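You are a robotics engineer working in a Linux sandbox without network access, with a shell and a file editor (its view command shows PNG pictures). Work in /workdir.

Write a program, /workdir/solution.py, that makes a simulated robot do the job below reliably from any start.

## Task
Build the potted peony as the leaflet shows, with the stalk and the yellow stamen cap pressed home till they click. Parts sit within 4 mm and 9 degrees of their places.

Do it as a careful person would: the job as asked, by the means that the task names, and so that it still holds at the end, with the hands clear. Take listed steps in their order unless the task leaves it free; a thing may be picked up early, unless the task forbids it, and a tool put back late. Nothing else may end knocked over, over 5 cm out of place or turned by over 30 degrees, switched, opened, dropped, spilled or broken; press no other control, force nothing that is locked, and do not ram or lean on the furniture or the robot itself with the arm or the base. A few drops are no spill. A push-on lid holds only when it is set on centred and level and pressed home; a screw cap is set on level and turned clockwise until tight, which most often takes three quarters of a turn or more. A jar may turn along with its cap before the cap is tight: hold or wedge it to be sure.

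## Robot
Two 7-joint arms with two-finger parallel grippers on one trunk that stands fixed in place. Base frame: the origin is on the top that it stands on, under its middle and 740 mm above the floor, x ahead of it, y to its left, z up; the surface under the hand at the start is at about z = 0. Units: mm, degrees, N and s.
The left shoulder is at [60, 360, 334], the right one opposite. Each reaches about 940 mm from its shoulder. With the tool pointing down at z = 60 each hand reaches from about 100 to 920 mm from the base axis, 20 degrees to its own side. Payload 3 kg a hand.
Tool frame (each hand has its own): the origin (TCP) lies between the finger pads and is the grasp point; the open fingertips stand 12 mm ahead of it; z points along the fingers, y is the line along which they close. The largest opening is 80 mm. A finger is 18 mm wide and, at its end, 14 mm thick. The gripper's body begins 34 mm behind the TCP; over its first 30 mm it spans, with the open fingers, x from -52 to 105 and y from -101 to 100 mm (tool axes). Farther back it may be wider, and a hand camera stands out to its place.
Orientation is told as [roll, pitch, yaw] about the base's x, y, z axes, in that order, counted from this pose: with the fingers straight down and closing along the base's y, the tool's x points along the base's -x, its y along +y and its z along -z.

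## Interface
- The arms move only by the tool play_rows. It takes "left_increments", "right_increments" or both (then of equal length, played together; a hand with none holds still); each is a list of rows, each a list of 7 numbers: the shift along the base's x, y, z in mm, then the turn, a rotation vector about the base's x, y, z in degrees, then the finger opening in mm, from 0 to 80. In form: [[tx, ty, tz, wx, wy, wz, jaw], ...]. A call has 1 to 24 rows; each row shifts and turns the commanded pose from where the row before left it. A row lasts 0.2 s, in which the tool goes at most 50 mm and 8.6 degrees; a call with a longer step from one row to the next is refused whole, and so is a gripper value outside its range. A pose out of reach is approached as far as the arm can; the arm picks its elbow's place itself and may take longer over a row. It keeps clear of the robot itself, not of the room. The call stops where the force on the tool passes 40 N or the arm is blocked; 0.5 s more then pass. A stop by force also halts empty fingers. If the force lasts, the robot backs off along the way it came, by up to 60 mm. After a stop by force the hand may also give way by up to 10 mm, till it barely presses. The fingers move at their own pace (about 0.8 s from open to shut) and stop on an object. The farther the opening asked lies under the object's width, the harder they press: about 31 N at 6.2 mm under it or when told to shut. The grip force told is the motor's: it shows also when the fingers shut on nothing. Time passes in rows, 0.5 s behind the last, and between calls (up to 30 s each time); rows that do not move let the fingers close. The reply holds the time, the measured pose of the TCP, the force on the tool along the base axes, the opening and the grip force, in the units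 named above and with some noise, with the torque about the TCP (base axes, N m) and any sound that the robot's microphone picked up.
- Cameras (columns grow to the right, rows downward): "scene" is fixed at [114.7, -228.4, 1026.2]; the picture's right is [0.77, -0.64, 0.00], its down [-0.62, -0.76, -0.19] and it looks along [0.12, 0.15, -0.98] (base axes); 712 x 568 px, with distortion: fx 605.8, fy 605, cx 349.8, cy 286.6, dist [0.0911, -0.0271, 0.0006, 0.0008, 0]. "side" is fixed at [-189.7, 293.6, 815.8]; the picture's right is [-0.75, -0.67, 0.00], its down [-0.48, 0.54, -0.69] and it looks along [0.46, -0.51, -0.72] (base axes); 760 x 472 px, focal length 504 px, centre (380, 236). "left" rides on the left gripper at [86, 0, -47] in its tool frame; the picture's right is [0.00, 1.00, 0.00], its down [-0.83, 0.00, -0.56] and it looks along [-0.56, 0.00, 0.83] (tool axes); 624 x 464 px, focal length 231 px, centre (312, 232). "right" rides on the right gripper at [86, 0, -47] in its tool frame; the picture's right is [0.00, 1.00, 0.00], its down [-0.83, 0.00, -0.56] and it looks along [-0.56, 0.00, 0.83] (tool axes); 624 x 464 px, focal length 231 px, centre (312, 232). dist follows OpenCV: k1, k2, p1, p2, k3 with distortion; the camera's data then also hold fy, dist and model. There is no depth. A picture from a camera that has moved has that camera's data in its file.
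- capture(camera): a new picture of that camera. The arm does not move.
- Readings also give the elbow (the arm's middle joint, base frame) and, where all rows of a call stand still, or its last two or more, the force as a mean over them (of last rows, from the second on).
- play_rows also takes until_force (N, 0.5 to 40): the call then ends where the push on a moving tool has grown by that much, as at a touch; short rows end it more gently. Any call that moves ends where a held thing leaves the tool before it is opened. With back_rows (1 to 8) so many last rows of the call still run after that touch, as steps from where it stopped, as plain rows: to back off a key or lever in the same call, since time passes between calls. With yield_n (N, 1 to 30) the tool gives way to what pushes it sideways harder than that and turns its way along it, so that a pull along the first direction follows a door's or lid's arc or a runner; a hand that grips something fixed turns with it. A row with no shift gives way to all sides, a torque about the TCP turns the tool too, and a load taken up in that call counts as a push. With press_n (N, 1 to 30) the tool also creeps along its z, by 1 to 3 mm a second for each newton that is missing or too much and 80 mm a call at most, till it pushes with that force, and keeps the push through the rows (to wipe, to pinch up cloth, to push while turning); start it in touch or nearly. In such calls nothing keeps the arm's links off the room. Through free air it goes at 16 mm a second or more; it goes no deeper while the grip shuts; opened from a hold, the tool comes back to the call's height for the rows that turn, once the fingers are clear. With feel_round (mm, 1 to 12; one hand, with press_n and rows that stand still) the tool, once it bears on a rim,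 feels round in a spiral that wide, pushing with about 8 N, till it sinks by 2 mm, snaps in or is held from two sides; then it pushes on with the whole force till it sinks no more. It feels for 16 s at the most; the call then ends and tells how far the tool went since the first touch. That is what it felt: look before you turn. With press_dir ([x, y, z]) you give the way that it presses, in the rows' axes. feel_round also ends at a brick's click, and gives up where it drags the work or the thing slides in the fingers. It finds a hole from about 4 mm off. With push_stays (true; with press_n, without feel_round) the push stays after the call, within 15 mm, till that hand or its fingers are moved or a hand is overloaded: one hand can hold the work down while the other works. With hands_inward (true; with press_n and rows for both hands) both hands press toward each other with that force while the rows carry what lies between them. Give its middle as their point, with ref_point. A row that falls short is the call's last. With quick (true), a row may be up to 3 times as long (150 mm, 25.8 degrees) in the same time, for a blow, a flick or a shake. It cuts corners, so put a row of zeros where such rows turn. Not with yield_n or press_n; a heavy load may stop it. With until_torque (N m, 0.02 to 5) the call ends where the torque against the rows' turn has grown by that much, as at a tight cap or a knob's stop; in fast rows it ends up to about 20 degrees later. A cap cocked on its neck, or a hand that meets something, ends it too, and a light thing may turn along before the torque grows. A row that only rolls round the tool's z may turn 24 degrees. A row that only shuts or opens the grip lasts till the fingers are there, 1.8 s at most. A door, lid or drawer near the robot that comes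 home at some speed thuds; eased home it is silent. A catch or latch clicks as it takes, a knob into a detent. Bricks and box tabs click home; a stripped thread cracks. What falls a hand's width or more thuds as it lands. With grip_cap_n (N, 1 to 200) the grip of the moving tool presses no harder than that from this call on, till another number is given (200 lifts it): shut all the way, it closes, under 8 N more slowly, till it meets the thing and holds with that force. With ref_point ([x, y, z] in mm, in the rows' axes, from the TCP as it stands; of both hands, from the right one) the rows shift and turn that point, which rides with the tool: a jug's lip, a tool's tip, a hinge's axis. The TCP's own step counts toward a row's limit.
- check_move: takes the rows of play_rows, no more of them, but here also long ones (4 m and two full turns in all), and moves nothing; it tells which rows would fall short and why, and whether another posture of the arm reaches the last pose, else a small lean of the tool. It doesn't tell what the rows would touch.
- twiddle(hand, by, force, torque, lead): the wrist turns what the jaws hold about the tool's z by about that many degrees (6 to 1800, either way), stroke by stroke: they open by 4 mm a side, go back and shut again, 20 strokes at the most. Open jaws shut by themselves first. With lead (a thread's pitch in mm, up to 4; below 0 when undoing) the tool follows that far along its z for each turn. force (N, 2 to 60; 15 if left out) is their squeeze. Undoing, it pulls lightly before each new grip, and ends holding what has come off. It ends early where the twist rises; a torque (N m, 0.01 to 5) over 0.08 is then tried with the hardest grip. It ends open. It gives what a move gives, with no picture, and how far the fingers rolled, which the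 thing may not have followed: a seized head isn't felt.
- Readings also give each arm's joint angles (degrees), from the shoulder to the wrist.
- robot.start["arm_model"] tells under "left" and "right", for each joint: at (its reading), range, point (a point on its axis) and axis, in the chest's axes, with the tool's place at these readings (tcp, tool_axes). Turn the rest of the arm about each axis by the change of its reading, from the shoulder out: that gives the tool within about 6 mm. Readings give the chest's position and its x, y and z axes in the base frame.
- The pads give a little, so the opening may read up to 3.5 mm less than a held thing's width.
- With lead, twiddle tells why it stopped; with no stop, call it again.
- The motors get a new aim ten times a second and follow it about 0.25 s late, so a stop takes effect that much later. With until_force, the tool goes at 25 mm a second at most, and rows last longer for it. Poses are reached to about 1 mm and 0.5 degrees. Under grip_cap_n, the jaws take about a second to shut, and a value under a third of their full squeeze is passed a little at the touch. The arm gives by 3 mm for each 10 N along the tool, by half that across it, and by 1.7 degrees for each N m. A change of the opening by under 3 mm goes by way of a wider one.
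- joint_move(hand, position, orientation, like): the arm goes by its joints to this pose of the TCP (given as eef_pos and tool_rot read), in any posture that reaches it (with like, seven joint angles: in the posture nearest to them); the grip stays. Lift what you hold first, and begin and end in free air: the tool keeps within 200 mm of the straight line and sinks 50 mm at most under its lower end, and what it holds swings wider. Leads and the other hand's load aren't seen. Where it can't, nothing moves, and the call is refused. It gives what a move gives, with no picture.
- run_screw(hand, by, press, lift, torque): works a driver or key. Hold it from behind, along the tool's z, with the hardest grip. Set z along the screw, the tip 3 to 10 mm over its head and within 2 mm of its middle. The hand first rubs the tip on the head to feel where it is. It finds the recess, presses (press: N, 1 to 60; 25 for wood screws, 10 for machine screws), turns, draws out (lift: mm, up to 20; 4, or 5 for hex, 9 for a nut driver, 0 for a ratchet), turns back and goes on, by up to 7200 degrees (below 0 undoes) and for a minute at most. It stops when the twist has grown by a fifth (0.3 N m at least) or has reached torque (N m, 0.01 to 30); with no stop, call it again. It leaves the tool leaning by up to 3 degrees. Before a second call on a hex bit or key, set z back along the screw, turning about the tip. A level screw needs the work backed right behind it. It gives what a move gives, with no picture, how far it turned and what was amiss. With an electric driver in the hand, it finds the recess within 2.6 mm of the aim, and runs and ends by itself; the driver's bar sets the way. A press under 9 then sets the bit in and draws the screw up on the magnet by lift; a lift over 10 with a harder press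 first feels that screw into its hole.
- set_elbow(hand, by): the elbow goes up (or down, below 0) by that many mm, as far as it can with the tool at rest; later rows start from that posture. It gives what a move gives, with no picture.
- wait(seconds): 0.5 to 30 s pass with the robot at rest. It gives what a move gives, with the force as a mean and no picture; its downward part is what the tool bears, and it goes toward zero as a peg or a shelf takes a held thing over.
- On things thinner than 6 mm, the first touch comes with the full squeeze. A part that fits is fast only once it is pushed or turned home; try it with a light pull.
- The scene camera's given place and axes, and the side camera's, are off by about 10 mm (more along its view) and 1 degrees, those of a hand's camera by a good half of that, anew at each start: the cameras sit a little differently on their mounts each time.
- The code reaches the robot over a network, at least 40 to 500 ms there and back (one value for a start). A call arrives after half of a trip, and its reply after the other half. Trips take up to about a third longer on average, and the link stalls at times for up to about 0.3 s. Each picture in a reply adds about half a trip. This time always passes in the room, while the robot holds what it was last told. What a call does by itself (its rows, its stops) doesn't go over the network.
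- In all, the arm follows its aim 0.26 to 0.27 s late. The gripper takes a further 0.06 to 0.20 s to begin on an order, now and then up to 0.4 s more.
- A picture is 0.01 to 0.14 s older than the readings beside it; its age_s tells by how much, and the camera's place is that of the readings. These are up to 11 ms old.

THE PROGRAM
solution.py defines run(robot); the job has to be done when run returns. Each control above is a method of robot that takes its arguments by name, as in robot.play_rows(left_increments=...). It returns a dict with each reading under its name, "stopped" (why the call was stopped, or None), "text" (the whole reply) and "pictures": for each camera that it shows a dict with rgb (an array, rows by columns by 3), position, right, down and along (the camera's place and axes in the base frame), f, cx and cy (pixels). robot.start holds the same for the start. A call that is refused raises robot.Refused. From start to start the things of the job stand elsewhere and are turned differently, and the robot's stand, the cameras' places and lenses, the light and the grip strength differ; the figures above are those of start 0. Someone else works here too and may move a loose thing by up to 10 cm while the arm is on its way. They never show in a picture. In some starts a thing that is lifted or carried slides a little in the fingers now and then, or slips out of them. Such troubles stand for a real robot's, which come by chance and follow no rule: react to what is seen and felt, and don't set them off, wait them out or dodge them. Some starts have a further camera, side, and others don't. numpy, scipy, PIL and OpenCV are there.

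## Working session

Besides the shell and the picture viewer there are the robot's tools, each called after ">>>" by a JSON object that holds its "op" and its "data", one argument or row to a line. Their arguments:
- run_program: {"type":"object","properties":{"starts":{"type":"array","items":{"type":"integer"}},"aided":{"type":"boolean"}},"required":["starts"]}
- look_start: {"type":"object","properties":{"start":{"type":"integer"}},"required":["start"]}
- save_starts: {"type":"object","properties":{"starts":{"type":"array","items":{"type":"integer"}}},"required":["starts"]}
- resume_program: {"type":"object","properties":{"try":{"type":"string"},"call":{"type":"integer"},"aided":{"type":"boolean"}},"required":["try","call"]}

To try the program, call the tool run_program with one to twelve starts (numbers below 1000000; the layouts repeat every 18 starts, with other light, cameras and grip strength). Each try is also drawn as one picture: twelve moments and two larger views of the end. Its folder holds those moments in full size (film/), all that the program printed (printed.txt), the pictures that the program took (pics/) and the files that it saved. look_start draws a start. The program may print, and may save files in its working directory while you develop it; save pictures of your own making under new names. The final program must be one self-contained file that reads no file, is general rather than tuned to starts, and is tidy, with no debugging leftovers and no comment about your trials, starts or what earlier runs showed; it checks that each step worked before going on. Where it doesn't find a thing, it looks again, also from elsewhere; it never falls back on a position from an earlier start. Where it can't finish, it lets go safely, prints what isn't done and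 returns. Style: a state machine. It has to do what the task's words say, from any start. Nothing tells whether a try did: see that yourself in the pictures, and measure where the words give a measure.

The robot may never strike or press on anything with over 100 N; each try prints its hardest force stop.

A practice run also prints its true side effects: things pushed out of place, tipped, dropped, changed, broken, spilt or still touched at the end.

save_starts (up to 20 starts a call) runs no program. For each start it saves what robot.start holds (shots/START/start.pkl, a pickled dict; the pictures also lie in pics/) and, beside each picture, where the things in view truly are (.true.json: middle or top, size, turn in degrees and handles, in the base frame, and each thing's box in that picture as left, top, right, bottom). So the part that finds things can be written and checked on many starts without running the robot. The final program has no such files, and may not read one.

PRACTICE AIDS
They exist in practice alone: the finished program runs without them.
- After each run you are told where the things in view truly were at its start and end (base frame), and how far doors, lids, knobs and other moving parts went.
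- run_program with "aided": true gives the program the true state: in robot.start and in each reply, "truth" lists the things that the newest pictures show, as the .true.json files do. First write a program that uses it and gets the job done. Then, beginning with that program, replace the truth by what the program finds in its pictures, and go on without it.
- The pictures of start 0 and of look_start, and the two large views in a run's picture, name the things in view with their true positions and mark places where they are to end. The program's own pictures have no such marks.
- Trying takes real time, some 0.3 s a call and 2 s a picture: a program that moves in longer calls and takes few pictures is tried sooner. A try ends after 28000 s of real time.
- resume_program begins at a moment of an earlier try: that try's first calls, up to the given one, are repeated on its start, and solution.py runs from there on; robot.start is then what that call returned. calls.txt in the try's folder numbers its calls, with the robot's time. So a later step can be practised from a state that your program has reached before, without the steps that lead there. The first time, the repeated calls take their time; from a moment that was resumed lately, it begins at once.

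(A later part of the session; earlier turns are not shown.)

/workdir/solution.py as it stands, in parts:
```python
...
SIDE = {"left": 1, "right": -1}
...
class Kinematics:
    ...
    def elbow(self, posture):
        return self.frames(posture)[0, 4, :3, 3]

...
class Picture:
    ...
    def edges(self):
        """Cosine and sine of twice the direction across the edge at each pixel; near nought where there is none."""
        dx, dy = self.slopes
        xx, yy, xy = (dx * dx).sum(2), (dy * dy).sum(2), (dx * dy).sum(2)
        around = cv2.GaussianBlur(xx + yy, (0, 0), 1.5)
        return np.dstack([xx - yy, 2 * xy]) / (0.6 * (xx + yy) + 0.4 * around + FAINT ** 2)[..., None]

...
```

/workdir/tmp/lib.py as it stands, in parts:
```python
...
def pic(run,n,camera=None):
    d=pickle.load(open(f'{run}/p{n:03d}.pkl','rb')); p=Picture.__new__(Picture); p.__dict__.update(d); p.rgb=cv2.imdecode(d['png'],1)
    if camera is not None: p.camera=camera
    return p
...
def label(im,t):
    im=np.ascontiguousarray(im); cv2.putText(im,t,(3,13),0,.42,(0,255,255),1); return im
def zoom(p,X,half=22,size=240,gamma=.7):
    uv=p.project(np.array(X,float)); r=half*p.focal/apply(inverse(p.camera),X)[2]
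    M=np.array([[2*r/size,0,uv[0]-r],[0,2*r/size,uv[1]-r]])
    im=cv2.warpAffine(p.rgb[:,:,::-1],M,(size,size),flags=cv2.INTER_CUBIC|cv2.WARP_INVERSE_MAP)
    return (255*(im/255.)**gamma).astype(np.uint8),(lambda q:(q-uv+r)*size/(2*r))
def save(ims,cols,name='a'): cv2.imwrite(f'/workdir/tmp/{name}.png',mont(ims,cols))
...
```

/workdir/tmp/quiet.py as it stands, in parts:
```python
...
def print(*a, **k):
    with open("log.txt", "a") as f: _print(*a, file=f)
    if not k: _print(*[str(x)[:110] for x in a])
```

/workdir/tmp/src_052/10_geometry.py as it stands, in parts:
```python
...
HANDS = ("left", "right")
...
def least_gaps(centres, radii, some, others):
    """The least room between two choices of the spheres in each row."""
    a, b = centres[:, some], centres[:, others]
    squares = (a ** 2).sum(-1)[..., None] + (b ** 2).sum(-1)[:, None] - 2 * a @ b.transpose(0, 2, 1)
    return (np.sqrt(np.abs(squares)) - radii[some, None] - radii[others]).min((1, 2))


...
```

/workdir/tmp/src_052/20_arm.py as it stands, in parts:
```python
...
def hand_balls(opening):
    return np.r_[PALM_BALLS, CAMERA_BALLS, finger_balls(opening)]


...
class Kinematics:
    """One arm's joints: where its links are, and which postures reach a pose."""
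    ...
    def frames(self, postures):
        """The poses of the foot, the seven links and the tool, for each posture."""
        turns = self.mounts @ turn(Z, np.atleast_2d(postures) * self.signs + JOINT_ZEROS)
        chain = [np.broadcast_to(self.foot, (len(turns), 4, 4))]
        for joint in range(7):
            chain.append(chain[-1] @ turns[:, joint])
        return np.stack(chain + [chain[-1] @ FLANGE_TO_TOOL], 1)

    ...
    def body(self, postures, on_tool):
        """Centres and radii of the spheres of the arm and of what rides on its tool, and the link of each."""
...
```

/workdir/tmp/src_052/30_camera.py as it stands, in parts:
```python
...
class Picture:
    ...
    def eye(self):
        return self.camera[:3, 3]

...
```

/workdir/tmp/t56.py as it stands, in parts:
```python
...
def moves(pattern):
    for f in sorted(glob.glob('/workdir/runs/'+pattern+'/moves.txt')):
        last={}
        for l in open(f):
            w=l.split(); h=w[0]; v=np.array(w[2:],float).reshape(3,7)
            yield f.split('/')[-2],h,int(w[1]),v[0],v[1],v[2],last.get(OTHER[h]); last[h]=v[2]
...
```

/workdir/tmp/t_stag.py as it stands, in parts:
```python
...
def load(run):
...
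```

```bash
cd /workdir && sed -n 1,32p runs/053_start91/log.txt | cut -c1-220; cat > tmp/t_hit.py <<'E'
exec(open('/workdir/tmp/lib.py').read())
import os
st=pickle.load(open(sorted(glob.glob('/workdir/shots/*/start.pkl'))[0],'rb'))
K={h:Kinematics(h,st) for h in HANDS}
for l in open('/workdir/runs/053_start91/moves.txt'):
    w=l.split(); v=np.array(w[2:],float).reshape(3,7)
    if np.abs(v[1]-v[2]).max()>8 and w[1]=='0':
        print(w[0]); print(v)
        for q in v:
            print(K[w[0]].frames(q)[0,[4,5,7,8],:3,3].round())
E
python3 tmp/t_hit.py | head -60
```

```text
[0 c0] get_bearings ['pot'] left s1 cpu 1
[13.8 c9] mat 0.33 [312.5  50.    0. ] z[0. 0. 1.] 0.00
[92.2 c61] calibration 5572 0.52 [ 4.08  7.37 -3.97  0.52 -0.16 -0.19 -3.7   1.31  1.35  0.24  0.2   0.19]
[92.2 c61] mat 0.40 [315.  50.   0.] z[0. 0. 1.] 0.00
[92.2 c61]   spot green 44 0.86 [252.  36.]
[92.2 c61]   spot green 71.50 0.92 [380. 246.]
[92.2 c61]   spot pale 52.50 0.82 [386. -92.]
[92.2 c61]   spot green 52 0.90 [176. 268.]
[92.2 c61]   spot pink 42.75 0.87 [ 210. -184.]
[92.2 c61]   spot green 4 0.28 None
[92.2 c61]   spot pink 27.75 0.89 [100.  10.]
[92.2 c61]   spot green 26.60 0.44 [160. 146.]
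[92.2 c61]   spot yellow 8 0.94 [338.  52.]
[92.2 c61]   spot green 7 0.90 [272. 314.]
[92.2 c61]   spot green 7 0.79 [218. -42.]
[92.2 c61] find ['pot'] left s2 cpu 26
[132.8 c71]   fit [19, 20] [1.15 1.14] [72. 72.] [307. 307. 307. 307.] [253.8  36.    7.9] z[ 0.001 -0.     1.   ]
[132.8 c71] next_part ['pot'] left s3 cpu 27
[132.8 c71] look_ahead ['lower sleeve'] left s4 cpu 27
[132.8 c71] next_part ['lower sleeve'] left s5 cpu 27
[132.8 c71] look_ahead ['small leaf spray'] left s6 cpu 27
[136.2 c72] next_part ['small leaf spray'] left s7 cpu 27
[136.2 c72] look_ahead ['upper sleeve'] left s8 cpu 27
[136.2 c72] find ['upper sleeve'] left s9 cpu 27
[154.5 c80]   fit [21, 22] [0.97 0.76] [104. 103.] [118.  95.  87.  42.] [218.2 -41.7   7.6] z[-0.017 -0.001  1.   ]
[163.4 c83] pick ['upper sleeve'] right s10 cpu 30
[170.2 c85] STOPPED joint_move stopped (right hand): the arm was blocked (forearm on something outsid [([479.6, -314.9, 563.6], 32.7)] 79 N
[170.2 c85] joints off right [ -8.19 -47.46   6.98 167.64 -23.01 -27.   -24.54] [ 35.19  -5.34 -29.58 -17.44 -91.49  43.5   77.34]
upper sleeve: the right arm was stopped on its way: stopped (right hand): the arm was blocked (forearm on something outside); the commanded pose is now the measured one
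[170.2 c85] recover ['upper sleeve'] right s11 cpu 30
[170.2 c85] find ['upper sleeve'] right s12 cpu 30
[183.9 c93]   fit [23, 24] [0.66 0.77] [102. 104.] [86. 65. 33. 47.] [217.7 -42.3   7.7] z[0.02  0.014 1.   ]
right
[[   1.3  -35.7   -3.8  145.4   -2.3   70.2   -1.1]
 [  -8.2  -47.5    7.   167.6  -23.   -27.   -24.5]
 [  27.   -52.8  -22.6  150.2 -114.5   16.5   52.8]]
[[ -57. -368.  639.]
 [ 332. -378.  587.]
 [ 420. -380.  587.]
 [ 420. -380.  380.]]
[[-114. -325.  608.]
 [ 257. -358.  486.]
 [ 262. -321.  565.]
 [ 466. -298.  544.]]
[[-109. -482.  586.]
 [ 275. -399.  602.]
 [ 274. -312.  589.]
 [ 480. -315.  564.]]
right
[[ 63.  -14.6   2.7 135.1   7.7  76.7  67.7]
 [ 17.5 -49.   21.4 100.9 -16.1 110.3  21.3]
 [ 42.6 -42.8  14.6  99.5 -27.6 116.5  35. ]]
[[  57. -358.  661.]
 [ 212.  -19.  537.]
 [ 249.   56.  511.]
 [ 202.   11.  314.]]
[[-128. -388.  599.]
 [  51. -181.  881.]
 [ 123. -138.  907.]
 [ 223. -199.  736.]]
[[ -69. -450.  620.]
 [  60. -197.  891.]
 [ 124. -138.  907.]
 [ 223. -200.  736.]]
right
[[  45.9    3.3   -9.3  153.2  -37.9   38.5   70.9]
 [  58.6   16.1  -36.9  144.2 -148.6  -26.7  112.8]
 [  67.7   18.1  -47.8  145.6 -140.8  -28.3  104.3]]
[[ 139. -298.  645.]
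 [ 324. -164.  326.]
 [ 357.  -87.  297.]
 [ 382. -169.  109.]]
[[ 181. -257.  619.]
 [ 409. -219.  302.]
 [ 322. -210.  305.]
 [ 315. -198.   99.]]
[[ 174. -244.  617.]
 [ 406. -233.  301.]
 [ 321. -211.  305.]
 [ 314. -198.   99.]]
right
[[  67.7   18.1  -47.8  145.6 -140.8  -28.3  104.3]
 [  58.6   19.6  -34.6  142.9 -151.4  -23.4  103.9]
 [  66.    21.2  -43.8  144.2 -143.1  -24.5   94.7]]
[[ 174. -244.  617.]
 [ 406. -233.  301.]
 [ 321. -211.  305.]
 [ 314. -198.   99.]]
[[ 189. -239.  609.]
 [ 408. -204.  285.]
 [ 320. -202.  285.]
 [ 320. -203.   78.]]
```

View /workdir/runs/053_start91/pics/000_side.png

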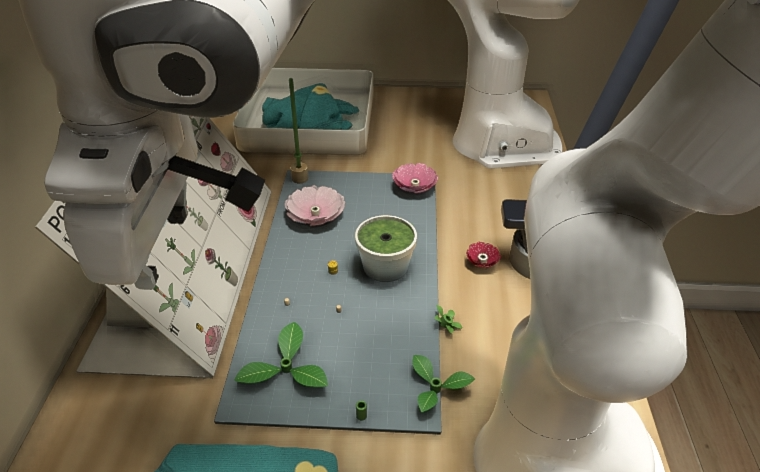

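View /workdir/runs/053_start91/pics/000_scene.png

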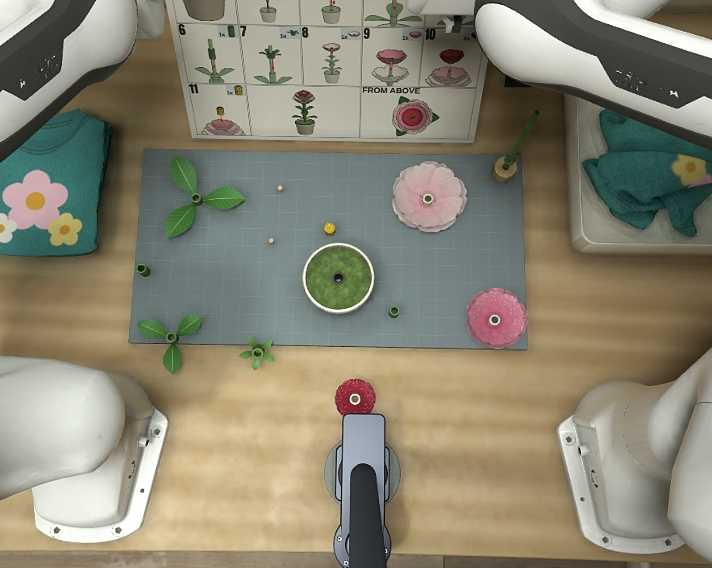

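```bash
cd /workdir && cat > tmp/t_dev.py <<'E'
exec(open('/workdir/tmp/lib.py').read())
st=pickle.load(open(sorted(glob.glob('/workdir/shots/*/start.pkl'))[0],'rb'))
K={h:Kinematics(h,st) for h in HANDS}
print(np.array(st['arm_model']['right']['range']).T)
rows=[]
for f in sorted(glob.glob('/workdir/runs/*/moves.txt')):
    for l in open(f):
        w=l.split()
        if len(w)!=23: continue
        v=np.array(w[2:],float).reshape(3,7)
        rows.append((f.split('/')[-2],w[0],int(w[1]),v))
print(len(rows))
out=[]
for h in HANDS:
    R=[r for r in rows if r[1]==h]; V=np.array([r[3] for r in R]); k=K[h]
    Fg,Fr=k.frames(V[:,1]),k.frames(V[:,2])
    de=np.linalg.norm(Fg[:,4,:3,3]-Fr[:,4,:3,3],axis=1); dt=np.linalg.norm(Fg[:,-1,:3,3]-Fr[:,-1,:3,3],axis=1)
    G=[]
    for a in range(0,len(V),500):
        c,r,links=k.body(V[a:a+500,1],hand_balls(40))
        G.append(np.stack([least_gaps(c,r,links<=2,links>=6),least_gaps(c,r,links<=2,links==5),least_gaps(c,r,links==5,links==8)],1))
    G=np.concatenate(G)
    for i,r in enumerate(R): out.append(dict(run=r[0],hand=h,ref=r[2],v=r[3],de=de[i],dt=dt[i],g=G[i]))
pickle.dump(out,open('/workdir/tmp/moves.pkl','wb'))
ok=[o for o in out if not o['ref']]
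print(np.histogram([o['de'] for o in ok],[0,2,5,10,20,40,80,160,1000]))
for o in sorted(ok,key=lambda o:-o['de']):
    if o['de']>35 and o['dt']<40: print(o['run'],o['hand'][0],round(o['de']),round(o['dt']),o['v'][1].round().astype(int),(o['v'][2]-o['v'][1]).round().astype(int),o['g'].round().astype(int))
E
OMP_NUM_THREADS=1 python3 tmp/t_dev.py | cut -c1-170 | head -90
```

```text
[[-164.  -99. -164.    6. -164.  -33. -209.]
 [ 164.   99.  164.  174.  164.  179.  119.]]
16646
(array([8796, 5375, 1401,  461,   54,    8,   17,   13]), array([   0,    2,    5,   10,   20,   40,   80,  160, 1000]))
024_start47 l 476 0 [ 113  -76  -72  131   50  117 -195] [  -2  103  -19  -14 -101   62  174] [191 149  38]
021_start39 l 305 1 [ 83 -93 -18 143 -36 125 -95] [-56  15   7   5  18 -25 -42] [111 126  26]
024_start47 l 285 1 [ 118  -55  -86  137   51  122 -170] [-48  58  38  -8   3  42 -39] [118 137  53]
028_start54 r 274 1 [ 136   95 -158  162   57  117  -29] [-133 -178  167    5  -21  -34   27] [36 83 30]
023_start46 l 257 1 [ 68 -68 -14 112 -92  26  48] [-66  21   0 -20 -18 -58  64] [358 180  47]
023_start46 l 255 1 [ 28 -65  -8 145 -67  32 -32] [-57  11  23 -26 -80 -65 102] [251 117  28]
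023_start47 l 254 1 [  64  -92  -24   77  -15   63 -133] [-40  60 -70  -5 107  37 -36] [418 214  47]
053_start102 r 211 1 [ -53   93  111  133   37  143 -133] [-13 -38   0  -7 -16  19 -50] [123 145  47]
024_start47 r 199 1 [-90 -77  82  93 -37 154 -45] [-11  43  35 -10  28  20  75] [249 201   6]
023_start47 l 189 1 [ 45 -55 -13 111  20  62 -56] [-50   6  12  -4  39  22 -23] [356 181  22]
053_start102 r 161 1 [ -64   53   99  126   86  126 -116] [ -5 -32  -7   1  23  28   4] [258 157  39]
053_start91 r 159 30 [ -8 -48   7 168 -23 -27 -24] [ 35  -5 -30 -17 -92  44  77] [129  68  33]
021_start45 l 154 1 [ 50 -54 -19 139  84   9 -34] [-38   5  18   0  14  26   1] [259 133  28]
021_start43 l 144 1 [ 68 -67 -10 128  59  59  33] [-32   5   4  -2  20  24  -8] [312 154  53]
023_start40 l 143 1 [106 -64  22 142 -30  74  28] [ 30   8 -13  -3 -18  15  16] [209 128  53]
022_start3 r 138 1 [-38 -76  26 150  -8  40 -73] [ 24   9 -11  -2 -32  10  23] [204 112  21]
024_start47 l 126 0 [ 127  -72  -78  116   34  113 -191] [ -3  26  -9  -3  11  15 -16] [247 174  41]
028_start54 r 103 1 [ 157   65 -158  168  107   54   36] [-17   9  10   1   5  16   5] [104  68  52]
023_start47 l 100 2 [  29  -71  -12   92   22   73 -106] [-24   7  -8  -2  25  12 -13] [394 203  32]
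053_start91 r 89 1 [ 18 -49  21 101 -16 110  21] [ 25   6  -7  -1 -12   6  14] [312 194  53]
020_start14 r 89 1 [  52  -30  -60  150  -84  -25 -122] [ 13 -15  -9  -4 -22  15  15] [166  77  43]
020_start14 r 89 0 [  52  -30  -60  150  -84  -25 -122] [ 13 -15  -9  -4 -22  15  15] [166  77  43]
053_start102 r 78 1 [-52  80 134 131 -16 134 -98] [-11 -10   1   1   1  -4 -14] [ 98 148  28]
021_start37 l 73 0 [ 43 -65 -64 168  90 -26 -68] [-7 12  5 -2 11 12 -7] [46 68 20]
050_start39 r 69 33 [ 44  28   4 115   5  62 -77] [ -1  12   3 -21 -13  32 -12] [347 175  21]
031_start12 r 69 1 [ 27 -49  -6 168 -96 -27 -71] [ 16  -1 -11  -4 -18  11  16] [109  37  20]
028_start54 l 67 31 [ 86  -8 -49 146 -93  27 -95] [ 25  14 -32 -14 -61 -29 -36] [200 104  27]
028_start58 l 50 1 [  62  -49  -14  168 -108  -27  -25] [ 12  -2  -7  -3 -15   7  15] [99 32 33]
023_start40 l 39 1 [ 87 -83  14 152 -25  74  31] [ 7  2 -2 -1 -5  3  5] [161 107  53]
051_start83 r 38 1 [ 38 -45   6 168 109 -27 -29] [-10   0   7  -2  11   6 -10] [76 68 30]
```

```bash
cd /workdir && md5sum solution.py && cat > tmp/t_dev2.py <<'E'
exec(open('/workdir/tmp/lib.py').read())
st=pickle.load(open(sorted(glob.glob('/workdir/shots/*/start.pkl'))[0],'rb'))
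K={h:Kinematics(h,st) for h in HANDS}
out=pickle.load(open('/workdir/tmp/moves.pkl','rb'))
ok=[o for o in out if not o['ref'] and (o['dt']<5 or o['de']>100)]
Q=np.array([o['v'][1] for o in ok]); de=np.array([o['de'] for o in ok])
E=np.array([(K[o['hand']].elbow(o['v'][1])-K[o['hand']].shoulder)*[1,SIDE[o['hand']],1] for o in ok])
def tab(name,x,edges):
    print(name)
    for a,b in zip(edges,edges[1:]):
        s=(x>=a)&(x<b)
        if s.any(): print('   %5d..%5d n %5d med %4.0f >20: %3d >35: %3d max %4.0f'%(a,b,s.sum(),np.median(de[s]),(de[s]>20).sum(),(de[s]>35).sum(),de[s].max()))
tab('ex',E[:,0],[-340,-250,-220,-200,-180,-160,-140,-100,0,340])
tab('ey out',E[:,1],[-340,-200,0,100,150,200,250,340])
tab('ez',E[:,2],[-340,0,50,100,150,200,250,340])
tab('q2',Q[:,1],[-100,-60,-52,-48,-44,-40,0,40,50,60,70,80,100])
tab('q3',abs(Q[:,2]),[0,30,60,80,100,120,170])
tab('q4',Q[:,3],[0,40,80,150,160,164,167,169,175])
tab('q6',Q[:,5],[-33,-28,-26,-22,-18,-10,0,100,150,180])
tab('q7',Q[:,6],[-210,-190,-170,80,100,120])
tab('q5',abs(Q[:,4]),[0,20,60,120,145,170])
calm=(Q[:,1]>-44)&(abs(Q[:,2])<80)
print('calm',calm.sum(),np.sort(de[calm])[-12:].round())
for i in np.argsort(-de*calm)[:10]: print(ok[i]['run'],de[i].round(),Q[i].round(),E[i].round())
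E
OMP_NUM_THREADS=1 python3 tmp/t_dev2.py | cut -c1-170
```

```text
e5f92b41c8338952071c8e871043f2d2  solution.py
ex
    -340.. -250 n     3 med    7 >20:   0 >35:   0 max   10
    -250.. -220 n    14 med    6 >20:   3 >35:   2 max  103
    -220.. -200 n    37 med    5 >20:   4 >35:   3 max  274
    -200.. -180 n   305 med    1 >20:   1 >35:   1 max   89
    -180.. -160 n   169 med    3 >20:   4 >35:   2 max  159
    -160.. -140 n   173 med    2 >20:   3 >35:   2 max  152
    -140.. -100 n  1887 med    2 >20:  10 >35:   5 max  254
    -100..    0 n  3762 med    2 >20:  22 >35:   8 max  305
       0..  340 n  9761 med    2 >20:  36 >35:   9 max  476
ey out
    -340.. -200 n   330 med    2 >20:   4 >35:   3 max  274
    -200..    0 n 10378 med    2 >20:  26 >35:   4 max  181
       0..  100 n  4653 med    2 >20:  12 >35:   3 max   89
     100..  150 n   567 med    5 >20:  18 >35:   5 max  255
     150..  200 n   127 med    6 >20:  10 >35:   8 max  285
     200..  250 n    40 med    6 >20:   6 >35:   5 max  476
     250..  340 n    16 med   14 >20:   7 >35:   4 max  305
ez
    -340..    0 n     2 med   28 >20:   2 >35:   0 max   34
       0..   50 n    15 med    2 >20:   2 >35:   2 max  274
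      50..  100 n    62 med    3 >20:   5 >35:   4 max  476
     100..  150 n   114 med    3 >20:   5 >35:   4 max  138
     150..  200 n   242 med    3 >20:  10 >35:   6 max  285
     200..  250 n   749 med    2 >20:  10 >35:   6 max  255
     250..  340 n 14927 med    2 >20:  49 >35:  10 max  181
q2
    -100..  -60 n    63 med    8 >20:  17 >35:  13 max  476
     -60..  -52 n    54 med    5 >20:   4 >35:   3 max  285
     -52..  -48 n   497 med    2 >20:   6 >35:   4 max  152
     -48..  -44 n   104 med    3 >20:   3 >35:   2 max  159
     -44..  -40 n   236 med    3 >20:   2 >35:   0 max   26
     -40..    0 n  8845 med    2 >20:  31 >35:   4 max  181
       0..   40 n  5901 med    2 >20:  10 >35:   1 max  167
      40..   50 n   220 med    3 >20:   0 >35:   0 max   18
      50..   60 n   111 med    3 >20:   3 >35:   1 max  161
      60..   70 n    58 med    3 >20:   1 >35:   1 max  103
      70..   80 n    14 med    9 >20:   1 >35:   0 max   27
      80..  100 n     8 med   28 >20:   5 >35:   3 max  274
q3
       0..   30 n 12201 med    2 >20:  20 >35:  17 max  305
      30..   60 n  2886 med    3 >20:  21 >35:   1 max  154
      60..   80 n   860 med    5 >20:  26 >35:   7 max  476
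      80..  100 n   113 med    5 >20:   9 >35:   3 max  285
     100..  120 n    24 med    5 >20:   3 >35:   1 max  211
     120..  170 n    27 med    9 >20:   4 >35:   3 max  274
q4
      40..   80 n   244 med    2 >20:   1 >35:   1 max  254
      80..  150 n  9091 med    2 >20:  28 >35:  19 max  476
     150..  160 n  4382 med    2 >20:  21 >35:   4 max  167
     160..  164 n   969 med    2 >20:   8 >35:   1 max  274
     164..  167 n   665 med    3 >20:   7 >35:   0 max   24
     167..  169 n   608 med    2 >20:  14 >35:   7 max  159
     169..  175 n   152 med    3 >20:   4 >35:   0 max   26
q6
     -33..  -28 n   106 med    3 >20:   0 >35:   0 max   15
     -28..  -26 n   265 med    2 >20:  11 >35:   5 max  159
     -26..  -22 n   385 med    3 >20:   3 >35:   2 max   89
     -22..  -18 n   358 med    2 >20:   0 >35:   0 max   14
     -18..  -10 n   747 med    2 >20:   1 >35:   0 max   21
     -10..    0 n   695 med    2 >20:   2 >35:   0 max   21
       0..  100 n 11855 med    2 >20:  51 >35:  15 max  257
     100..  150 n  1519 med    2 >20:  14 >35:   9 max  476
     150..  180 n   181 med    1 >20:   1 >35:   1 max  199
q7
    -210.. -190 n   190 med    3 >20:   8 >35:   2 max  476
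    -190.. -170 n   333 med    3 >20:   3 >35:   0 max   32
    -170..   80 n 14279 med    2 >20:  68 >35:  28 max  305
      80..  100 n   970 med    2 >20:   2 >35:   0 max   22
     100..  120 n   339 med    2 >20:   2 >35:   2 max  181
q5
       0..   20 n  6020 med    2 >20:  10 >35:   6 max  254
      20..   60 n  4179 med    2 >20:  24 >35:  12 max  476
      60..  120 n  3829 med    2 >20:  39 >35:  14 max  257
     120..  145 n  1127 med    2 >20:   8 >35:   0 max   32
     145..  170 n   956 med    2 >20:   2 >35:   0 max   20
calm 15235 [ 26.  26.  27.  27.  28.  28.  32.  89.  89. 154. 167. 181.]
030_start54 181.0 [ -5. -30.  61. 140.  78.  54. 103.] [-114.  -82.  295.]
025_start17 167.0 [ -78.   37.   71.  152. -101.    6. -127.] [119. 193. 235.]
022_start8 154.0 [-26. -31.  58. 127. -11.  34. 113.] [ -84. -118.  293.]
020_start14 89.0 [  52.  -30.  -60.  150.  -84.  -25. -122.] [-17. 138. 295.]
020_start14 89.0 [  52.  -30.  -60.  150.  -84.  -25. -122.] [-17. 138. 295.]
022_start8 32.0 [ -73.   17.   76.  158.  131.    9. -175.] [108.  83. 297.]
020_start4 28.0 [ -57.  -32.   60.  162.    8.  108. -146.] [ -14. -151.  289.]
022_start8 28.0 [ -76.   23.   77.  155.  132.   11. -169.] [111. 118. 284.]
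023_start42 27.0 [ -64.  -35.   60.  150.   98.  -27. -161.] [   0. -162.  283.]
020_start4 27.0 [ -57.  -32.   60.  160.    8.  108. -146.] [ -14. -151.  289.]
```

```bash
cd /workdir && grep -n "small petal ring" -A3 runs/053_start102/log.txt | cut -c1-200 | head -90
```

```text
31:[139.2 c69] look_ahead ['small petal ring'] right s16 cpu 27
32:[139.2 c69] next_part ['small petal ring'] right s17 cpu 27
33-[139.2 c69] look_ahead ['stamen cap'] right s18 cpu 27
34-[139.2 c69] next_part ['stamen cap'] right s19 cpu 27
35-[139.2 c69] find ['stalk'] right s20 cpu 27
--
208:[884.6 c456] find ['small petal ring'] left s92 cpu 92
209-[906.7 c467]   fit [77, 78] [1.14 0.08] [69. 69.] [45. 61.  8. 10.] [ 215.  -233.1    5.3] z[-0.58   0.021  0.815]
210-[906.7 c467]   fit [77, 78] [0.5  0.22] [57. 57.] [-23.   2.  -3.   6.] [ 207.3 -240.7   31. ] z[-0.009  0.304 -0.953]
211-[906.7 c467]   spot pink 27.75 0.45 [ 210. -232.]
212:small petal ring: it is not where it was seen
213:[906.7 c467] recover ['small petal ring'] right s93 cpu 95
214:[906.7 c467] find ['small petal ring'] right s94 cpu 95
215-[927.0 c478]   fit [79, 80] [1.12 1.14] [69. 69.] [151. 155. 158. 158.] [ 215.3 -232.8    4.8] z[-0.578  0.03   0.816]
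216-[927.0 c478]   fit [79, 80] [0.69 0.87] [57. 57.] [31. 15. 28. 17.] [ 205.5 -232.4   19.4] z[ 0.279 -0.174 -0.944]
217:[927.0 c478] pick ['small petal ring'] right s95 cpu 98
218-[950.7 c487]   still at [0.17] [117] [0. 2. 0.]
219:small petal ring: it has moved
220:[950.7 c487] recover ['small petal ring'] right s96 cpu 101
221:[950.7 c487] find ['small petal ring'] right s97 cpu 101
222-[967.1 c495]   fit [82, 83] [0.97 0.02] [69. 69.] [10. 19. 29. 18.] [ 215.2 -232.5    4.2] z[-0.581  0.014  0.814]
223-[967.1 c495]   fit [82, 83] [0.78 0.11] [57. 57.] [ -4. -20. -11. -21.] [ 209.6 -235.9   24.5] z[ 0.33   0.002 -0.944]
224-[967.1 c495]   spot pink 27.75 0.47 [ 210. -232.]
225:small petal ring: it is not where it was seen
226:[967.1 c495] recover ['small petal ring'] right s98 cpu 104
227:[967.1 c495] find ['small petal ring'] right s99 cpu 104
228-[988.8 c504]   fit [84, 85] [1.13 0.89] [69. 69.] [117. 118. 115. 116.] [ 215.1 -232.9    4.9] z[-0.573  0.035  0.819]
229-[988.8 c504]   fit [84, 85] [0.54 0.32] [57. 57.] [-0.  3.  4. -3.] [ 207.7 -234.3   20.8] z[ 0.007  0.07  -0.998]
230:[988.8 c504] pick ['small petal ring'] left s100 cpu 108
231-[1014.1 c514]   still at [0.12] [143] [0. 1. 0.]
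232:small petal ring: it has moved
233:[1014.1 c514] recover ['small petal ring'] right s101 cpu 112
234:[1014.1 c514] find ['small petal ring'] right s102 cpu 112
235-[1043.9 c529]   fit [87, 88] [1.06 0.2 ] [69. 69.] [33. 16. 36.  6.] [ 215.  -232.1    3.3] z[-0.571  0.028  0.82 ]
236-[1043.9 c529]   fit [87, 88] [0.71 0.23] [57. 57.] [ -3. -12. -37. -26.] [ 208.6 -234.3   22.2] z[ 0.289 -0.135 -0.948]
237-[1043.9 c529]   spot pink 27.75 0.44 [ 208. -234.]
238:small petal ring: it is not where it was seen
239:[1043.9 c529] recover ['small petal ring'] left s103 cpu 116
240:[1043.9 c529] find ['small petal ring'] left s104 cpu 116
241-[1058.2 c536]   fit [89, 90] [1.07 1.12] [69. 69.] [150. 142. 151. 149.] [ 215.1 -232.6    4. ] z[-0.572  0.029  0.82 ]
242-[1058.2 c536]   fit [89, 90] [0.56 0.63] [57. 57.] [13. 15. 22. 13.] [ 208.3 -231.7   18.4] z[ 0.004 -0.207 -0.978]
243:[1058.2 c536] pick ['small petal ring'] left s105 cpu 118
244-[1083.5 c546]   still at [0.18] [101] [-2. -2.  0.]
245:small petal ring: it has moved
246:[1083.5 c546] recover ['small petal ring'] right s106 cpu 121
247:[1083.5 c546] survey ['small petal ring'] right s107 cpu 121
248-[1131.1 c576]   spot pink 27.75 0.63 [ 206. -232.]
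249-[1131.1 c576]   spot yellow 8 0.99 [ 434. -370.]
250:[1131.1 c576] find ['small petal ring'] right s108 cpu 125
251-[1148.3 c584]   fit [100, 101] [0.88 1.  ] [69. 69.] [115. 119. 121. 113.] [ 215.  -232.9    4.7] z[-0.565  0.029  0.825]
252-[1148.3 c584]   fit [100, 101] [0.58 0.69] [57. 57.] [ 6.  2. -7.  4.] [ 207.2 -232.5   17.6] z[ 0.263 -0.055 -0.963]
253:[1148.3 c584] pick ['small petal ring'] right s109 cpu 128
254:[1157.8 c587] make_room ['small petal ring'] left s110 cpu 132
255-[1175.6 c593]   pushed pot [-15.    25.98   0.  ] [0.64 0.32 0.78] [1.1, -2.2, -0.6]
256:[1179.5 c595] find ['small petal ring'] right s111 cpu 133
257-[1193.5 c602]   fit [102, 103] [0.61 1.1 ] [69. 69.] [109.  98. 108. 109.] [ 215.2 -233.     4.9] z[-0.577  0.029  0.816]
258-[1193.5 c602]   fit [102, 103] [0.41 1.06] [57. 57.] [24. 26. -5.  7.] [ 206.  -233.5   20.1] z[ 0.501 -0.112 -0.858]
259:[1193.5 c602] pick ['small petal ring'] right s112 cpu 135
260-[1208.1 c607]   still at [0.8] [189] [0. 0. 0.]
261-[1219.0 c613]   shut 55.20 53.50 [ 0.53 -0.07  0.2 ] 22.47
262:[1222.2 c615] deliver ['small petal ring'] right s113 cpu 136
263:[1222.2 c615] carry ['small petal ring'] right s114 cpu 136
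264-[1224.5 c617] refused right [  -1.   14.    1.  155. -142.  -29. -194.] [ 19.  -4. -16. 158. -55.  40. -59.]
265-[1224.5 c618] refused right [  -1.   14.    1.  155. -142.  -29. -194.] [   9.    5.   -8.  157.  -99.    6. -127.]
266:[1240.4 c624] aim ['small petal ring'] right s115 cpu 137
267-[1255.3 c632]   fit [105, 106] [0.76 0.75] [66. 66.] [60.] [254.8 -72.9   8.8] z[-0.    -0.002  1.   ]
268-[1255.3 c632]   fit [105, 106] [1.14 1.04] [69. 69.] [142. 144. 142. 142.] [249.8 -70.4 315.9] z[-0.007  0.04   0.999]
269-[1255.3 c632]   eyes [(140, 140), (79, 137)]
--
272:[1255.3 c632] thread ['small petal ring'] right s116 cpu 138
273-[1265.0 c635]   threaded 18 16.91 [1.2, -0.8, 0.2] 55.20
274:[1265.0 c635] release ['small petal ring'] right s117 cpu 138
275:[1269.7 c638] check ['small petal ring'] right s118 cpu 138
276-[1287.3 c648]   fit [107, 108] [0.79 0.77] [69. 69.] [94.] [254.  -73.5 227.6] z[0.025 0.013 1.   ]
277-[1287.3 c648]   seat [-0.69 -0.22 -1.68] 1.62 0.17
278:[1287.3 c648] next_part ['small petal ring'] right s119 cpu 139
279-[1287.3 c648] find ['stamen cap'] right s120 cpu 139
280-[1303.5 c655]   fit [109, 110] [0.95 0.99] [77. 78.] [110. 110. 110.  97.] [ 434.  -367.9    8.7] z[ 0.002 -0.     1.   ]
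281-[1303.5 c655]   bore 1.02
```

```bash
cd /workdir && ls -t tmp/*.py | head -24 | tr '\n' ' '; grep -l "route" tmp/t_*.py tmp/*state*.py 2>/dev/null | tr '\n' ' '; f=$(ls -t $(grep -l "\.route(" tmp/t_*.py) | head -1); echo $f; cat $f | head -50
```

```text
tmp/t_dev2.py tmp/t_dev.py tmp/t_hit.py tmp/solution_052.py tmp/t_cal2.py tmp/prog.py tmp/e1.py tmp/t_cal.py tmp/quiet.py tmp/probe_flip.py tmp/e33.py tmp/resume_tail.py tmp/body84.py tmp/mk84.py tmp/e32.py tmp/e31.py tmp/e30.py tmp/t_over2.py tmp/t_over.py tmp/mont84.py tmp/cap_cycle.py tmp/t_cap.py tmp/solution_042.py tmp/body4.py tmpcat: tmp: Is a directory
```

```bash
cd /workdir && cat > tmp/t_102.py <<'E'
exec(open('/workdir/tmp/lib.py').read())
run='/workdir/runs/053_start102'
ims=[]
for n in [77,78,79,80,81,82,83,86,87,88,91,104]:
    p=pic(run,n); im,_=zoom(p,[210,-233,14],60,260); ims.append(label(im,'%d %s %s'%(n,p.hand[0],p.eye.round())))
save(ims,4)
E
OMP_NUM_THREADS=1 python3 tmp/t_102.py
```

```text
(no output)
```

View /workdir/tmp/a.png

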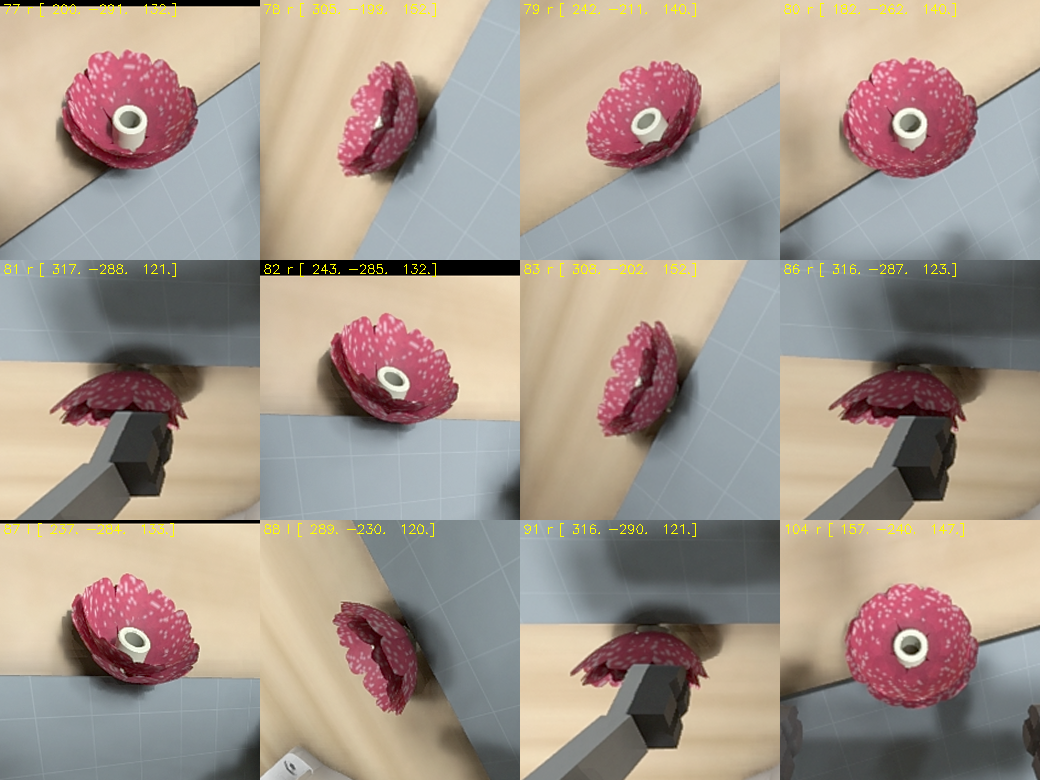

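```bash
cd /workdir && cat src/34_outline.py && grep -n "def ring" -A42 src/36_parts.py; grep -n "still at" -B16 -A8 src/60_builder.py
```

```text
# ---------------------------------------------------------------------------------------------------- outlines

SPACING = 1.3


@dataclass
class Outline:
    """Points on a part's edges, in the part's frame.

    A point shows if one of its two faces is turned to the camera. One with a side lies on the left or right
    silhouette of a round wall. The slack tells how far the true edge may lie off the point.
    """
    points: np.ndarray
    tangents: np.ndarray
    faces: np.ndarray
    sides: np.ndarray
    slack: np.ndarray

    def __add__(self, other):
        return Outline(*[np.concatenate(pair) for pair in zip(vars(self).values(), vars(other).values())])

    def raised(self, height, play):
        """The outline of a part that sits so high on the stalk, with so much play."""
        return replace(self, points=self.points + height * Z, slack=self.slack + play)

    def seen(self, picture, poses):
        """For each pose: the points, their pixels, the direction across the edge there, and which of them show."""
        rotations, places = poses[:, :3, :3], poses[:, None, :3, 3]
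        eye = (picture.eye - places) @ rotations
        grazing = self.points[:, 0] / np.hypot(eye[..., 0], eye[..., 1])
        round_by = np.arctan2(eye[..., 1], eye[..., 0]) + self.sides * np.arccos(np.clip(grazing, -1, 1))
        on_wall = heading(np.degrees(round_by)) * self.points[:, :1] + self.points * Z
        local = np.where(self.sides[:, None] == 0, self.points, on_wall)
        points = local @ rotations.transpose(0, 2, 1) + places
        pixels = picture.project(points)
        along = picture.project(points + 0.1 * self.tangents @ rotations.transpose(0, 2, 1)) - pixels
        across = along[..., ::-1] * [1, -1] / (np.linalg.norm(along, axis=-1, keepdims=True) + 1e-9)
        facing = np.einsum("pni,nki->pnk", unit(eye - local), self.faces).max(-1) > 0.08
        return points, pixels, across, np.where(self.sides == 0, facing, grazing < 0.5) & picture.shows(points)


def rim(radius, z, face, outward=True, slack=0.15):
    """A round edge of an end face that looks up (1) or down (-1); an outward one also shows from the side."""
    radial = circle(1, 0, min(60, int(2 * np.pi * radius / SPACING)))
    end = np.tile(face * Z, (len(radial), 1))
    return Outline(radius * radial + z * Z, np.cross(Z, radial), np.stack([end, radial if outward else end], 1),
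                   np.zeros(len(radial)), np.full(len(radial), slack))


def wall(radius, bottom, top, slack=0.15):
    heights = np.linspace(bottom + 1, top - 1, min(30, int((top - bottom) / SPACING))).repeat(2)
    count = len(heights)
    return Outline(radius * X + heights[:, None] * Z, np.tile(Z, (count, 1)), np.zeros((count, 2, 3)),
                   np.resize([1, -1], count), np.full(count, slack))


def tube(radius, bore, bottom, top):
    return (rim(radius, top, 1) + rim(bore, top, 1, False) + wall(radius, bottom, top)
            + rim(radius, bottom, -1) + rim(bore, bottom, -1, False))


def leaves(margin, count, slack=0.3):
    """Leaves all round, the first along x, from points on one margin of it."""
    curve = CubicSpline(np.linspace(0, 1, len(margin)), margin)
    shares = np.linspace(0.08, 0.95, int(margin[-1][0] / 4) + 3)
    copies = [turn(Z, 360 * k / count)[:3, :3] * [1, side, 1] for k in range(count) for side in (1, -1)]
    points = np.concatenate([curve(shares) @ c.T for c in copies])
    return Outline(points, np.concatenate([unit(curve(shares, 1)) @ c.T for c in copies]),
                   np.tile([Z, -Z], (len(points), 1, 1)), np.zeros(len(points)), np.full(len(points), slack))


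def doubled(across):
    return np.stack([across[..., 0] ** 2 - across[..., 1] ** 2, 2 * across[..., 0] * across[..., 1]], -1)


def agreement(outline, pictures, poses, wide=False):
    """How well edges in the pictures run along the outline at each pose: the sum, and over how many points."""
    total, count = 0, 0
    for picture in pictures:
        _, pixels, across, shown = outline.seen(picture, poses)
        likeness = (sample(picture.wide_edges if wide else picture.edges, pixels) * doubled(across)).sum(-1)
        total, count = total + (likeness * shown).sum(1), count + shown.sum(1)
    return total, count


def best_shift(outline, pictures, guess, reach):
    """The guess shifted, within the reach along each axis, to where the outline fits best, and its merit."""
    shifts = np.stack(np.meshgrid(*[np.linspace(-r, r, 2 * int(r / 0.7) + 1) for r in reach]), -1).reshape(-1, 3)
    pivot, merits = apply(guess, outline.points[0] * Z), np.zeros(len(shifts))
    for picture in pictures:
        _, pixels, across, shown = [a[0] for a in outline.seen(picture, guess[None])]
        if not shown.any():
            continue
        moves = np.clip(picture.project(pivot + shifts) - picture.project(pivot), -100, 100)
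        corner, start = np.floor(pixels[shown].min(0)), np.floor(moves.min(0))
        spots = np.round(pixels[shown] - corner).astype(int)
        stencil = np.zeros((*(spots.max(0)[::-1] + 1), 2), np.float32)
        np.add.at(stencil, (spots[:, 1], spots[:, 0]), doubled(across[shown]))
        size = (spots.max(0) + moves.max(0) - start).astype(int) + 3
        window = cv2.warpAffine(picture.edges, np.c_[np.eye(2), -corner - start], tuple(size))
        merits += sample(cv2.matchTemplate(window, stencil, cv2.TM_CCORR), moves - start) - 0.3 * shown.sum()
    return merits.max(), shifted(guess, shifts[merits.argmax()])


def turned_about(p, pivot, rotations):
    """The pose turned about a point on its z, by each of the rotations in its own axes."""
    return p @ pose(pivot * Z) @ rotations @ pose(-pivot * Z)


def leanings(most, step):
    """Rotations that lean z in all directions, by up to so many degrees."""
    return np.array([pose()] + [turn(heading(azimuth), float(step * k)) for k in range(1, int(most / step) + 1)
                                for azimuth in np.arange(6 * k) * 60 / k])


def refine(outline, pictures, guess, firmness):
    """The pose that lays the outline on the nearest edges; its axis stays within about so many degrees."""
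    found, steps = guess, np.arange(-5, 5.1, 0.5)
    for width in 2.5, 2, 1.5, 1.2, 1, 1, 1:
        pivot = apply(found, outline.points[0] * Z)
        axis = np.outer(found[:3, 2], found[:3, 2])
        terms = [np.eye(3, 6) * 0.3, np.c_[np.zeros((3, 3)), (np.eye(3) - axis) * 57 / firmness + 5 * axis]]
        misses = [np.zeros(3), np.cross(found[:3, 2], guess[:3, 2]) * 57 / firmness]
        for picture in pictures:
            points, pixels, across, shown = [a[0] for a in outline.seen(picture, found[None])]
            points, pixels, across = points[shown], pixels[shown], across[shown]
            lines = pixels[:, None] + steps[:, None] * across[:, None]
            dx, dy = [sample(slope, lines) * across[:, None, [k]] for k, slope in enumerate(picture.slopes)]
            strength = np.linalg.norm(dx + dy, axis=-1)
            before, peak, after = strength[:, :-2], strength[:, 1:-1], strength[:, 2:]
            offsets = steps[1:-1] + 0.25 * (after - before) / np.maximum(2 * peak - before - after, 1e-6)
            rates = np.stack([((picture.project(points + 0.01 * way) - pixels) * across).sum(1) * 100
                              for way in np.eye(3)], 1)
            slack = np.hypot(outline.slack[shown] * np.linalg.norm(rates, axis=1), 0.3)[:, None]
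            trust = ((peak >= before) & (peak > after)) * peak ** 2 / (peak ** 2 + FAINT ** 2) \
                * np.exp(-0.5 * (offsets / (2 * width * slack)) ** 2)
            pick = np.arange(len(points)), trust.argmax(1)
            weights = np.sqrt(trust[pick]) / slack[:, 0] / 3
            terms.append(np.c_[rates, np.cross(points - pivot, rates)] * weights[:, None])
            misses.append(offsets[pick] * weights)
        step = np.linalg.lstsq(np.concatenate(terms), np.concatenate(misses), rcond=None)[0]
        found = pose(pivot + step[:3], Rotation.from_rotvec(step[3:]).as_matrix()) @ pose(-pivot) @ found
    return found


@dataclass(eq=False)
class Shape:
    """What a thing is known by in a picture: a small core, and all its edges, which repeat so often round its axis."""
    core: Outline
    whole: Outline
    folds: int = 0

    def swing(self, pictures, guess):
        """The guess leant and spun about its core to where the far edges fit best."""
        spins = turn(Z, np.arange(0, 360 / self.folds, 3.0) if self.folds else np.zeros(1))
        rotations = (leanings(12, 3)[:, None] @ spins).reshape(-1, 4, 4)
        poses = turned_about(guess, self.core.points[0, 2], rotations)
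        total, count = agreement(self.whole, pictures, poses, wide=True)
        return poses[np.argmax(total - 0.2 * count)]

    def merit(self, pictures, place):
        total, count = agreement(self.whole, pictures, place[None])
        return total[0] - 0.3 * count[0]

    def fit(self, pictures, guesses, reach, firmness=15):
        """The pose near one of the guesses that the pictures bear out, or None; what was expected needs less proof."""
        placed = sorted((best_shift(self.core, pictures, guess, reach) for guess in guesses), key=lambda p: -p[0])
        poses = [refine(self.core, pictures, p, min(firmness, 5)) for _, p in placed[:4]]
        if self.whole is not self.core:
            poses = [refine(self.whole, pictures, self.swing(pictures, p), firmness) for p in poses]
        best = max(poses, key=lambda p: self.merit(pictures, p))
        total, count = np.array([agreement(self.core, [picture], best[None]) for picture in pictures])[..., 0].T
        surprise = np.linalg.norm(apply(best - guesses[0], self.core.points[0] * Z) * [1, 1, 0.5])
        need = count * (0.38 if len(guesses) == 1 and surprise < 3.2 else 0.5)
        dbg_fit(self, pictures, poses, best, total, count)  #DBG
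        return best if (total >= 0.8 * need).all() and total.sum() > need.sum() and count.min() >= 20 else None

    def still_at(self, picture, place):
        """Whether the picture gives no cause to doubt that the thing is at this place."""
        nearest = best_shift(self.whole, [picture], place, (2, 2, 0))[1]
        total, count = agreement(self.whole, [picture], nearest[None])
        dbg("  still at", total / np.maximum(count, 1), count, nearest[:3, 3] - place[:3, 3])  #DBG
        return count[0] < 25 or total[0] > 0.3 * count[0]
```

```bash
cd /workdir && grep -n "def find" -A75 src/60_builder.py; grep -l "s%03d\|s0[0-9][0-9]\|def restore" tmp/*.py src/dev_* | grep -v "solution\|prog" | tr '\n' ' '; grep -n "def restore" -A28 tmp/*.py | head -60
```

```text
480:    def find(self):
481-        """Measures from close by how the next part lies."""
482-        if self.name not in self.places:
483-            return self.survey
484-        place, kind = self.places[self.name], self.kind
485-        self.hand = next(self.hands_from(HANDS[bool(place[1, 3] < 0)]))
486-        foot = kind.middle(place) * [1, 1, 0] + level_under(self.mat, kind.middle(place)) * Z
487-        height = 8 if lies(place) else kind.shape.core.points[0, 2]
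488-        elevations = (63, 72) if self.setbacks % 4 == 1 else (52, 63)
489-        pictures = self.look_closely(self.hand, pose(foot + height * Z), elevations, [self.name])
490-        found = locate(kind, pictures, place, foot)
491-        if found is not None and kind is CAP:
492-            found = way_round(pictures + self.look_along(found) if lies(found) else pictures, found)
493-        dbg_dump("find", pictures=pictures, name=self.name, guess=place, found=found)  #DBG
494-        if found is None:
495-            self.take_stock(pictures, [self.name])
496-            if self.setbacks % 2:
497-                self.forget(self.name)
498-            raise Setback("it is not where it was seen")
499-        self.remember(self.name, at_rest(kind, found))
500-        if kind is not POT:
501-            can_wait = self.early and (overturned(found) or self.stays_in_reach([self.places[self.name]]))
502-            return self.next_part if can_wait else self.pick
503-        return self.level_pot if tilt_of(found) > LEVEL and self.setbacks < TRIES / 3 else self.next_part
504-
505-    def level_pot(self):
506-        """Pushes a pot that leans on the mat's edge onto the mat or off it, with the fingers low on its wall."""
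507-        pot, others, options = self.plant, self.arms.standing_round(["pot"]), []
508-        overhang = np.clip(MAT_TOP / np.tan(np.radians(tilt_of(pot))), 25, 66)
509-        for (turned, push), swerve in itertools.product([(180, overhang - 8), (0, 74 - overhang)],
510-                                                        (0, 20, -20, 40, -40)):
511-            frame = pose((*pot[:2, 3], MAT_TOP + 22)) @ turn(Z, azimuth_of(pot[:3, 2]) + turned + swerve)
512-            way = push / np.cos(np.radians(swerve))
513-            room = others.clearances(apply(frame, [way * X]), 50.0)
514-            for lean, roll in itertools.product((18, 25, 35), (0.0, 90.0, 180.0, 270.0)):
515-                opening, reach = (0.0, 51) if roll % 180 else (30.0, 43)
516-                slant = turn(Y, -float(lean)) @ pose(rotation=DOWN) @ turn(Z, roll) @ pose(-FINGERTIP * Z)
517-                path = [frame @ pose((x - reach) * X) @ slant for x in (-35, -28, way)]
518-                cost = way / 3 - room / 2 + abs(swerve) / 3 - turned / 4 + reach
519-                options += [Option(cost, path, opening, detail=way * frame[:3, 0])] * int(room > 0)
520-        if not self.push("pot", options):
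521-            raise Setback("there is no room to push it level")
522-        return self.find
523-
524-    def look_ahead(self):
525-        """Has a part looked at now if the plant, by the time that the part is wanted, may keep the hands from it."""
526-        if self.name not in self.places:
527-            return self.next_part
528-        kind, place = self.kind, self.places[self.name]
529-        middle = kind.middle(place) * [1, 1, 0] + MAT_TOP * Z
530-        guesses = [pose(middle, place[:3, :3])]
531-        guesses += [on_its_side(kind, middle + kind.radius * Z, azimuth) for azimuth in (0, 60, 120)] * kind.rolls
532-        return self.next_part if self.stays_in_reach(guesses) else self.find
533-
534-    def pick(self):
535-        """Takes the part with a grip in which it can be threaded or, failing that, moved to a better place."""
536-        arms, place, nearest = self.arms, self.places[self.name], self.hand
537-        for takings in self.good_takings, self.righting_takings, self.takings, self.cramped_takings:
538-            for self.hand in self.hands_from(nearest):
539-                try:
540-                    option = self.grasp(self.hand, takings(self.hand, place), place)
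541-                except Refusal:
542-                    continue
543-                self.hold(option.detail)
544-                self.putting_back = Option(250, option.path, option.opening, option.path[-2::-1], place)
545-                arms.way_out[self.hand] = list(option.onward) or arms.way_out[self.hand]
546-                arms.draw_back(self.hand)
547-                self.check_hold()
548-                return self.deliver
549-        return self.make_room
550-
551-    def make_room(self):
552-        """Pushes a part that neither hand can get at into the open, or else a neighbour or the plant away from it."""
553-        part = self.kind.middle(self.places[self.name])
554-        gaps = {name: np.linalg.norm((PARTS[name].middle(place) - part)[:2]) - PARTS[name].radius - 50 * (name == "pot")
555-                for name, place in self.places.items() if name not in ("stalk", *self.built[1:])}
tmp/t35.py tmp/t36.py tmp/t37.py tmp/t43.py tmp/t51.py tmp/t57.py tmp/t_rel.py tmp/t_stock.py tmp/v2.py tmp/v3.py tmp/v4.py tmp/v5.py tmp/v6.py tmp/v7.py src/dev_tail.py 
```

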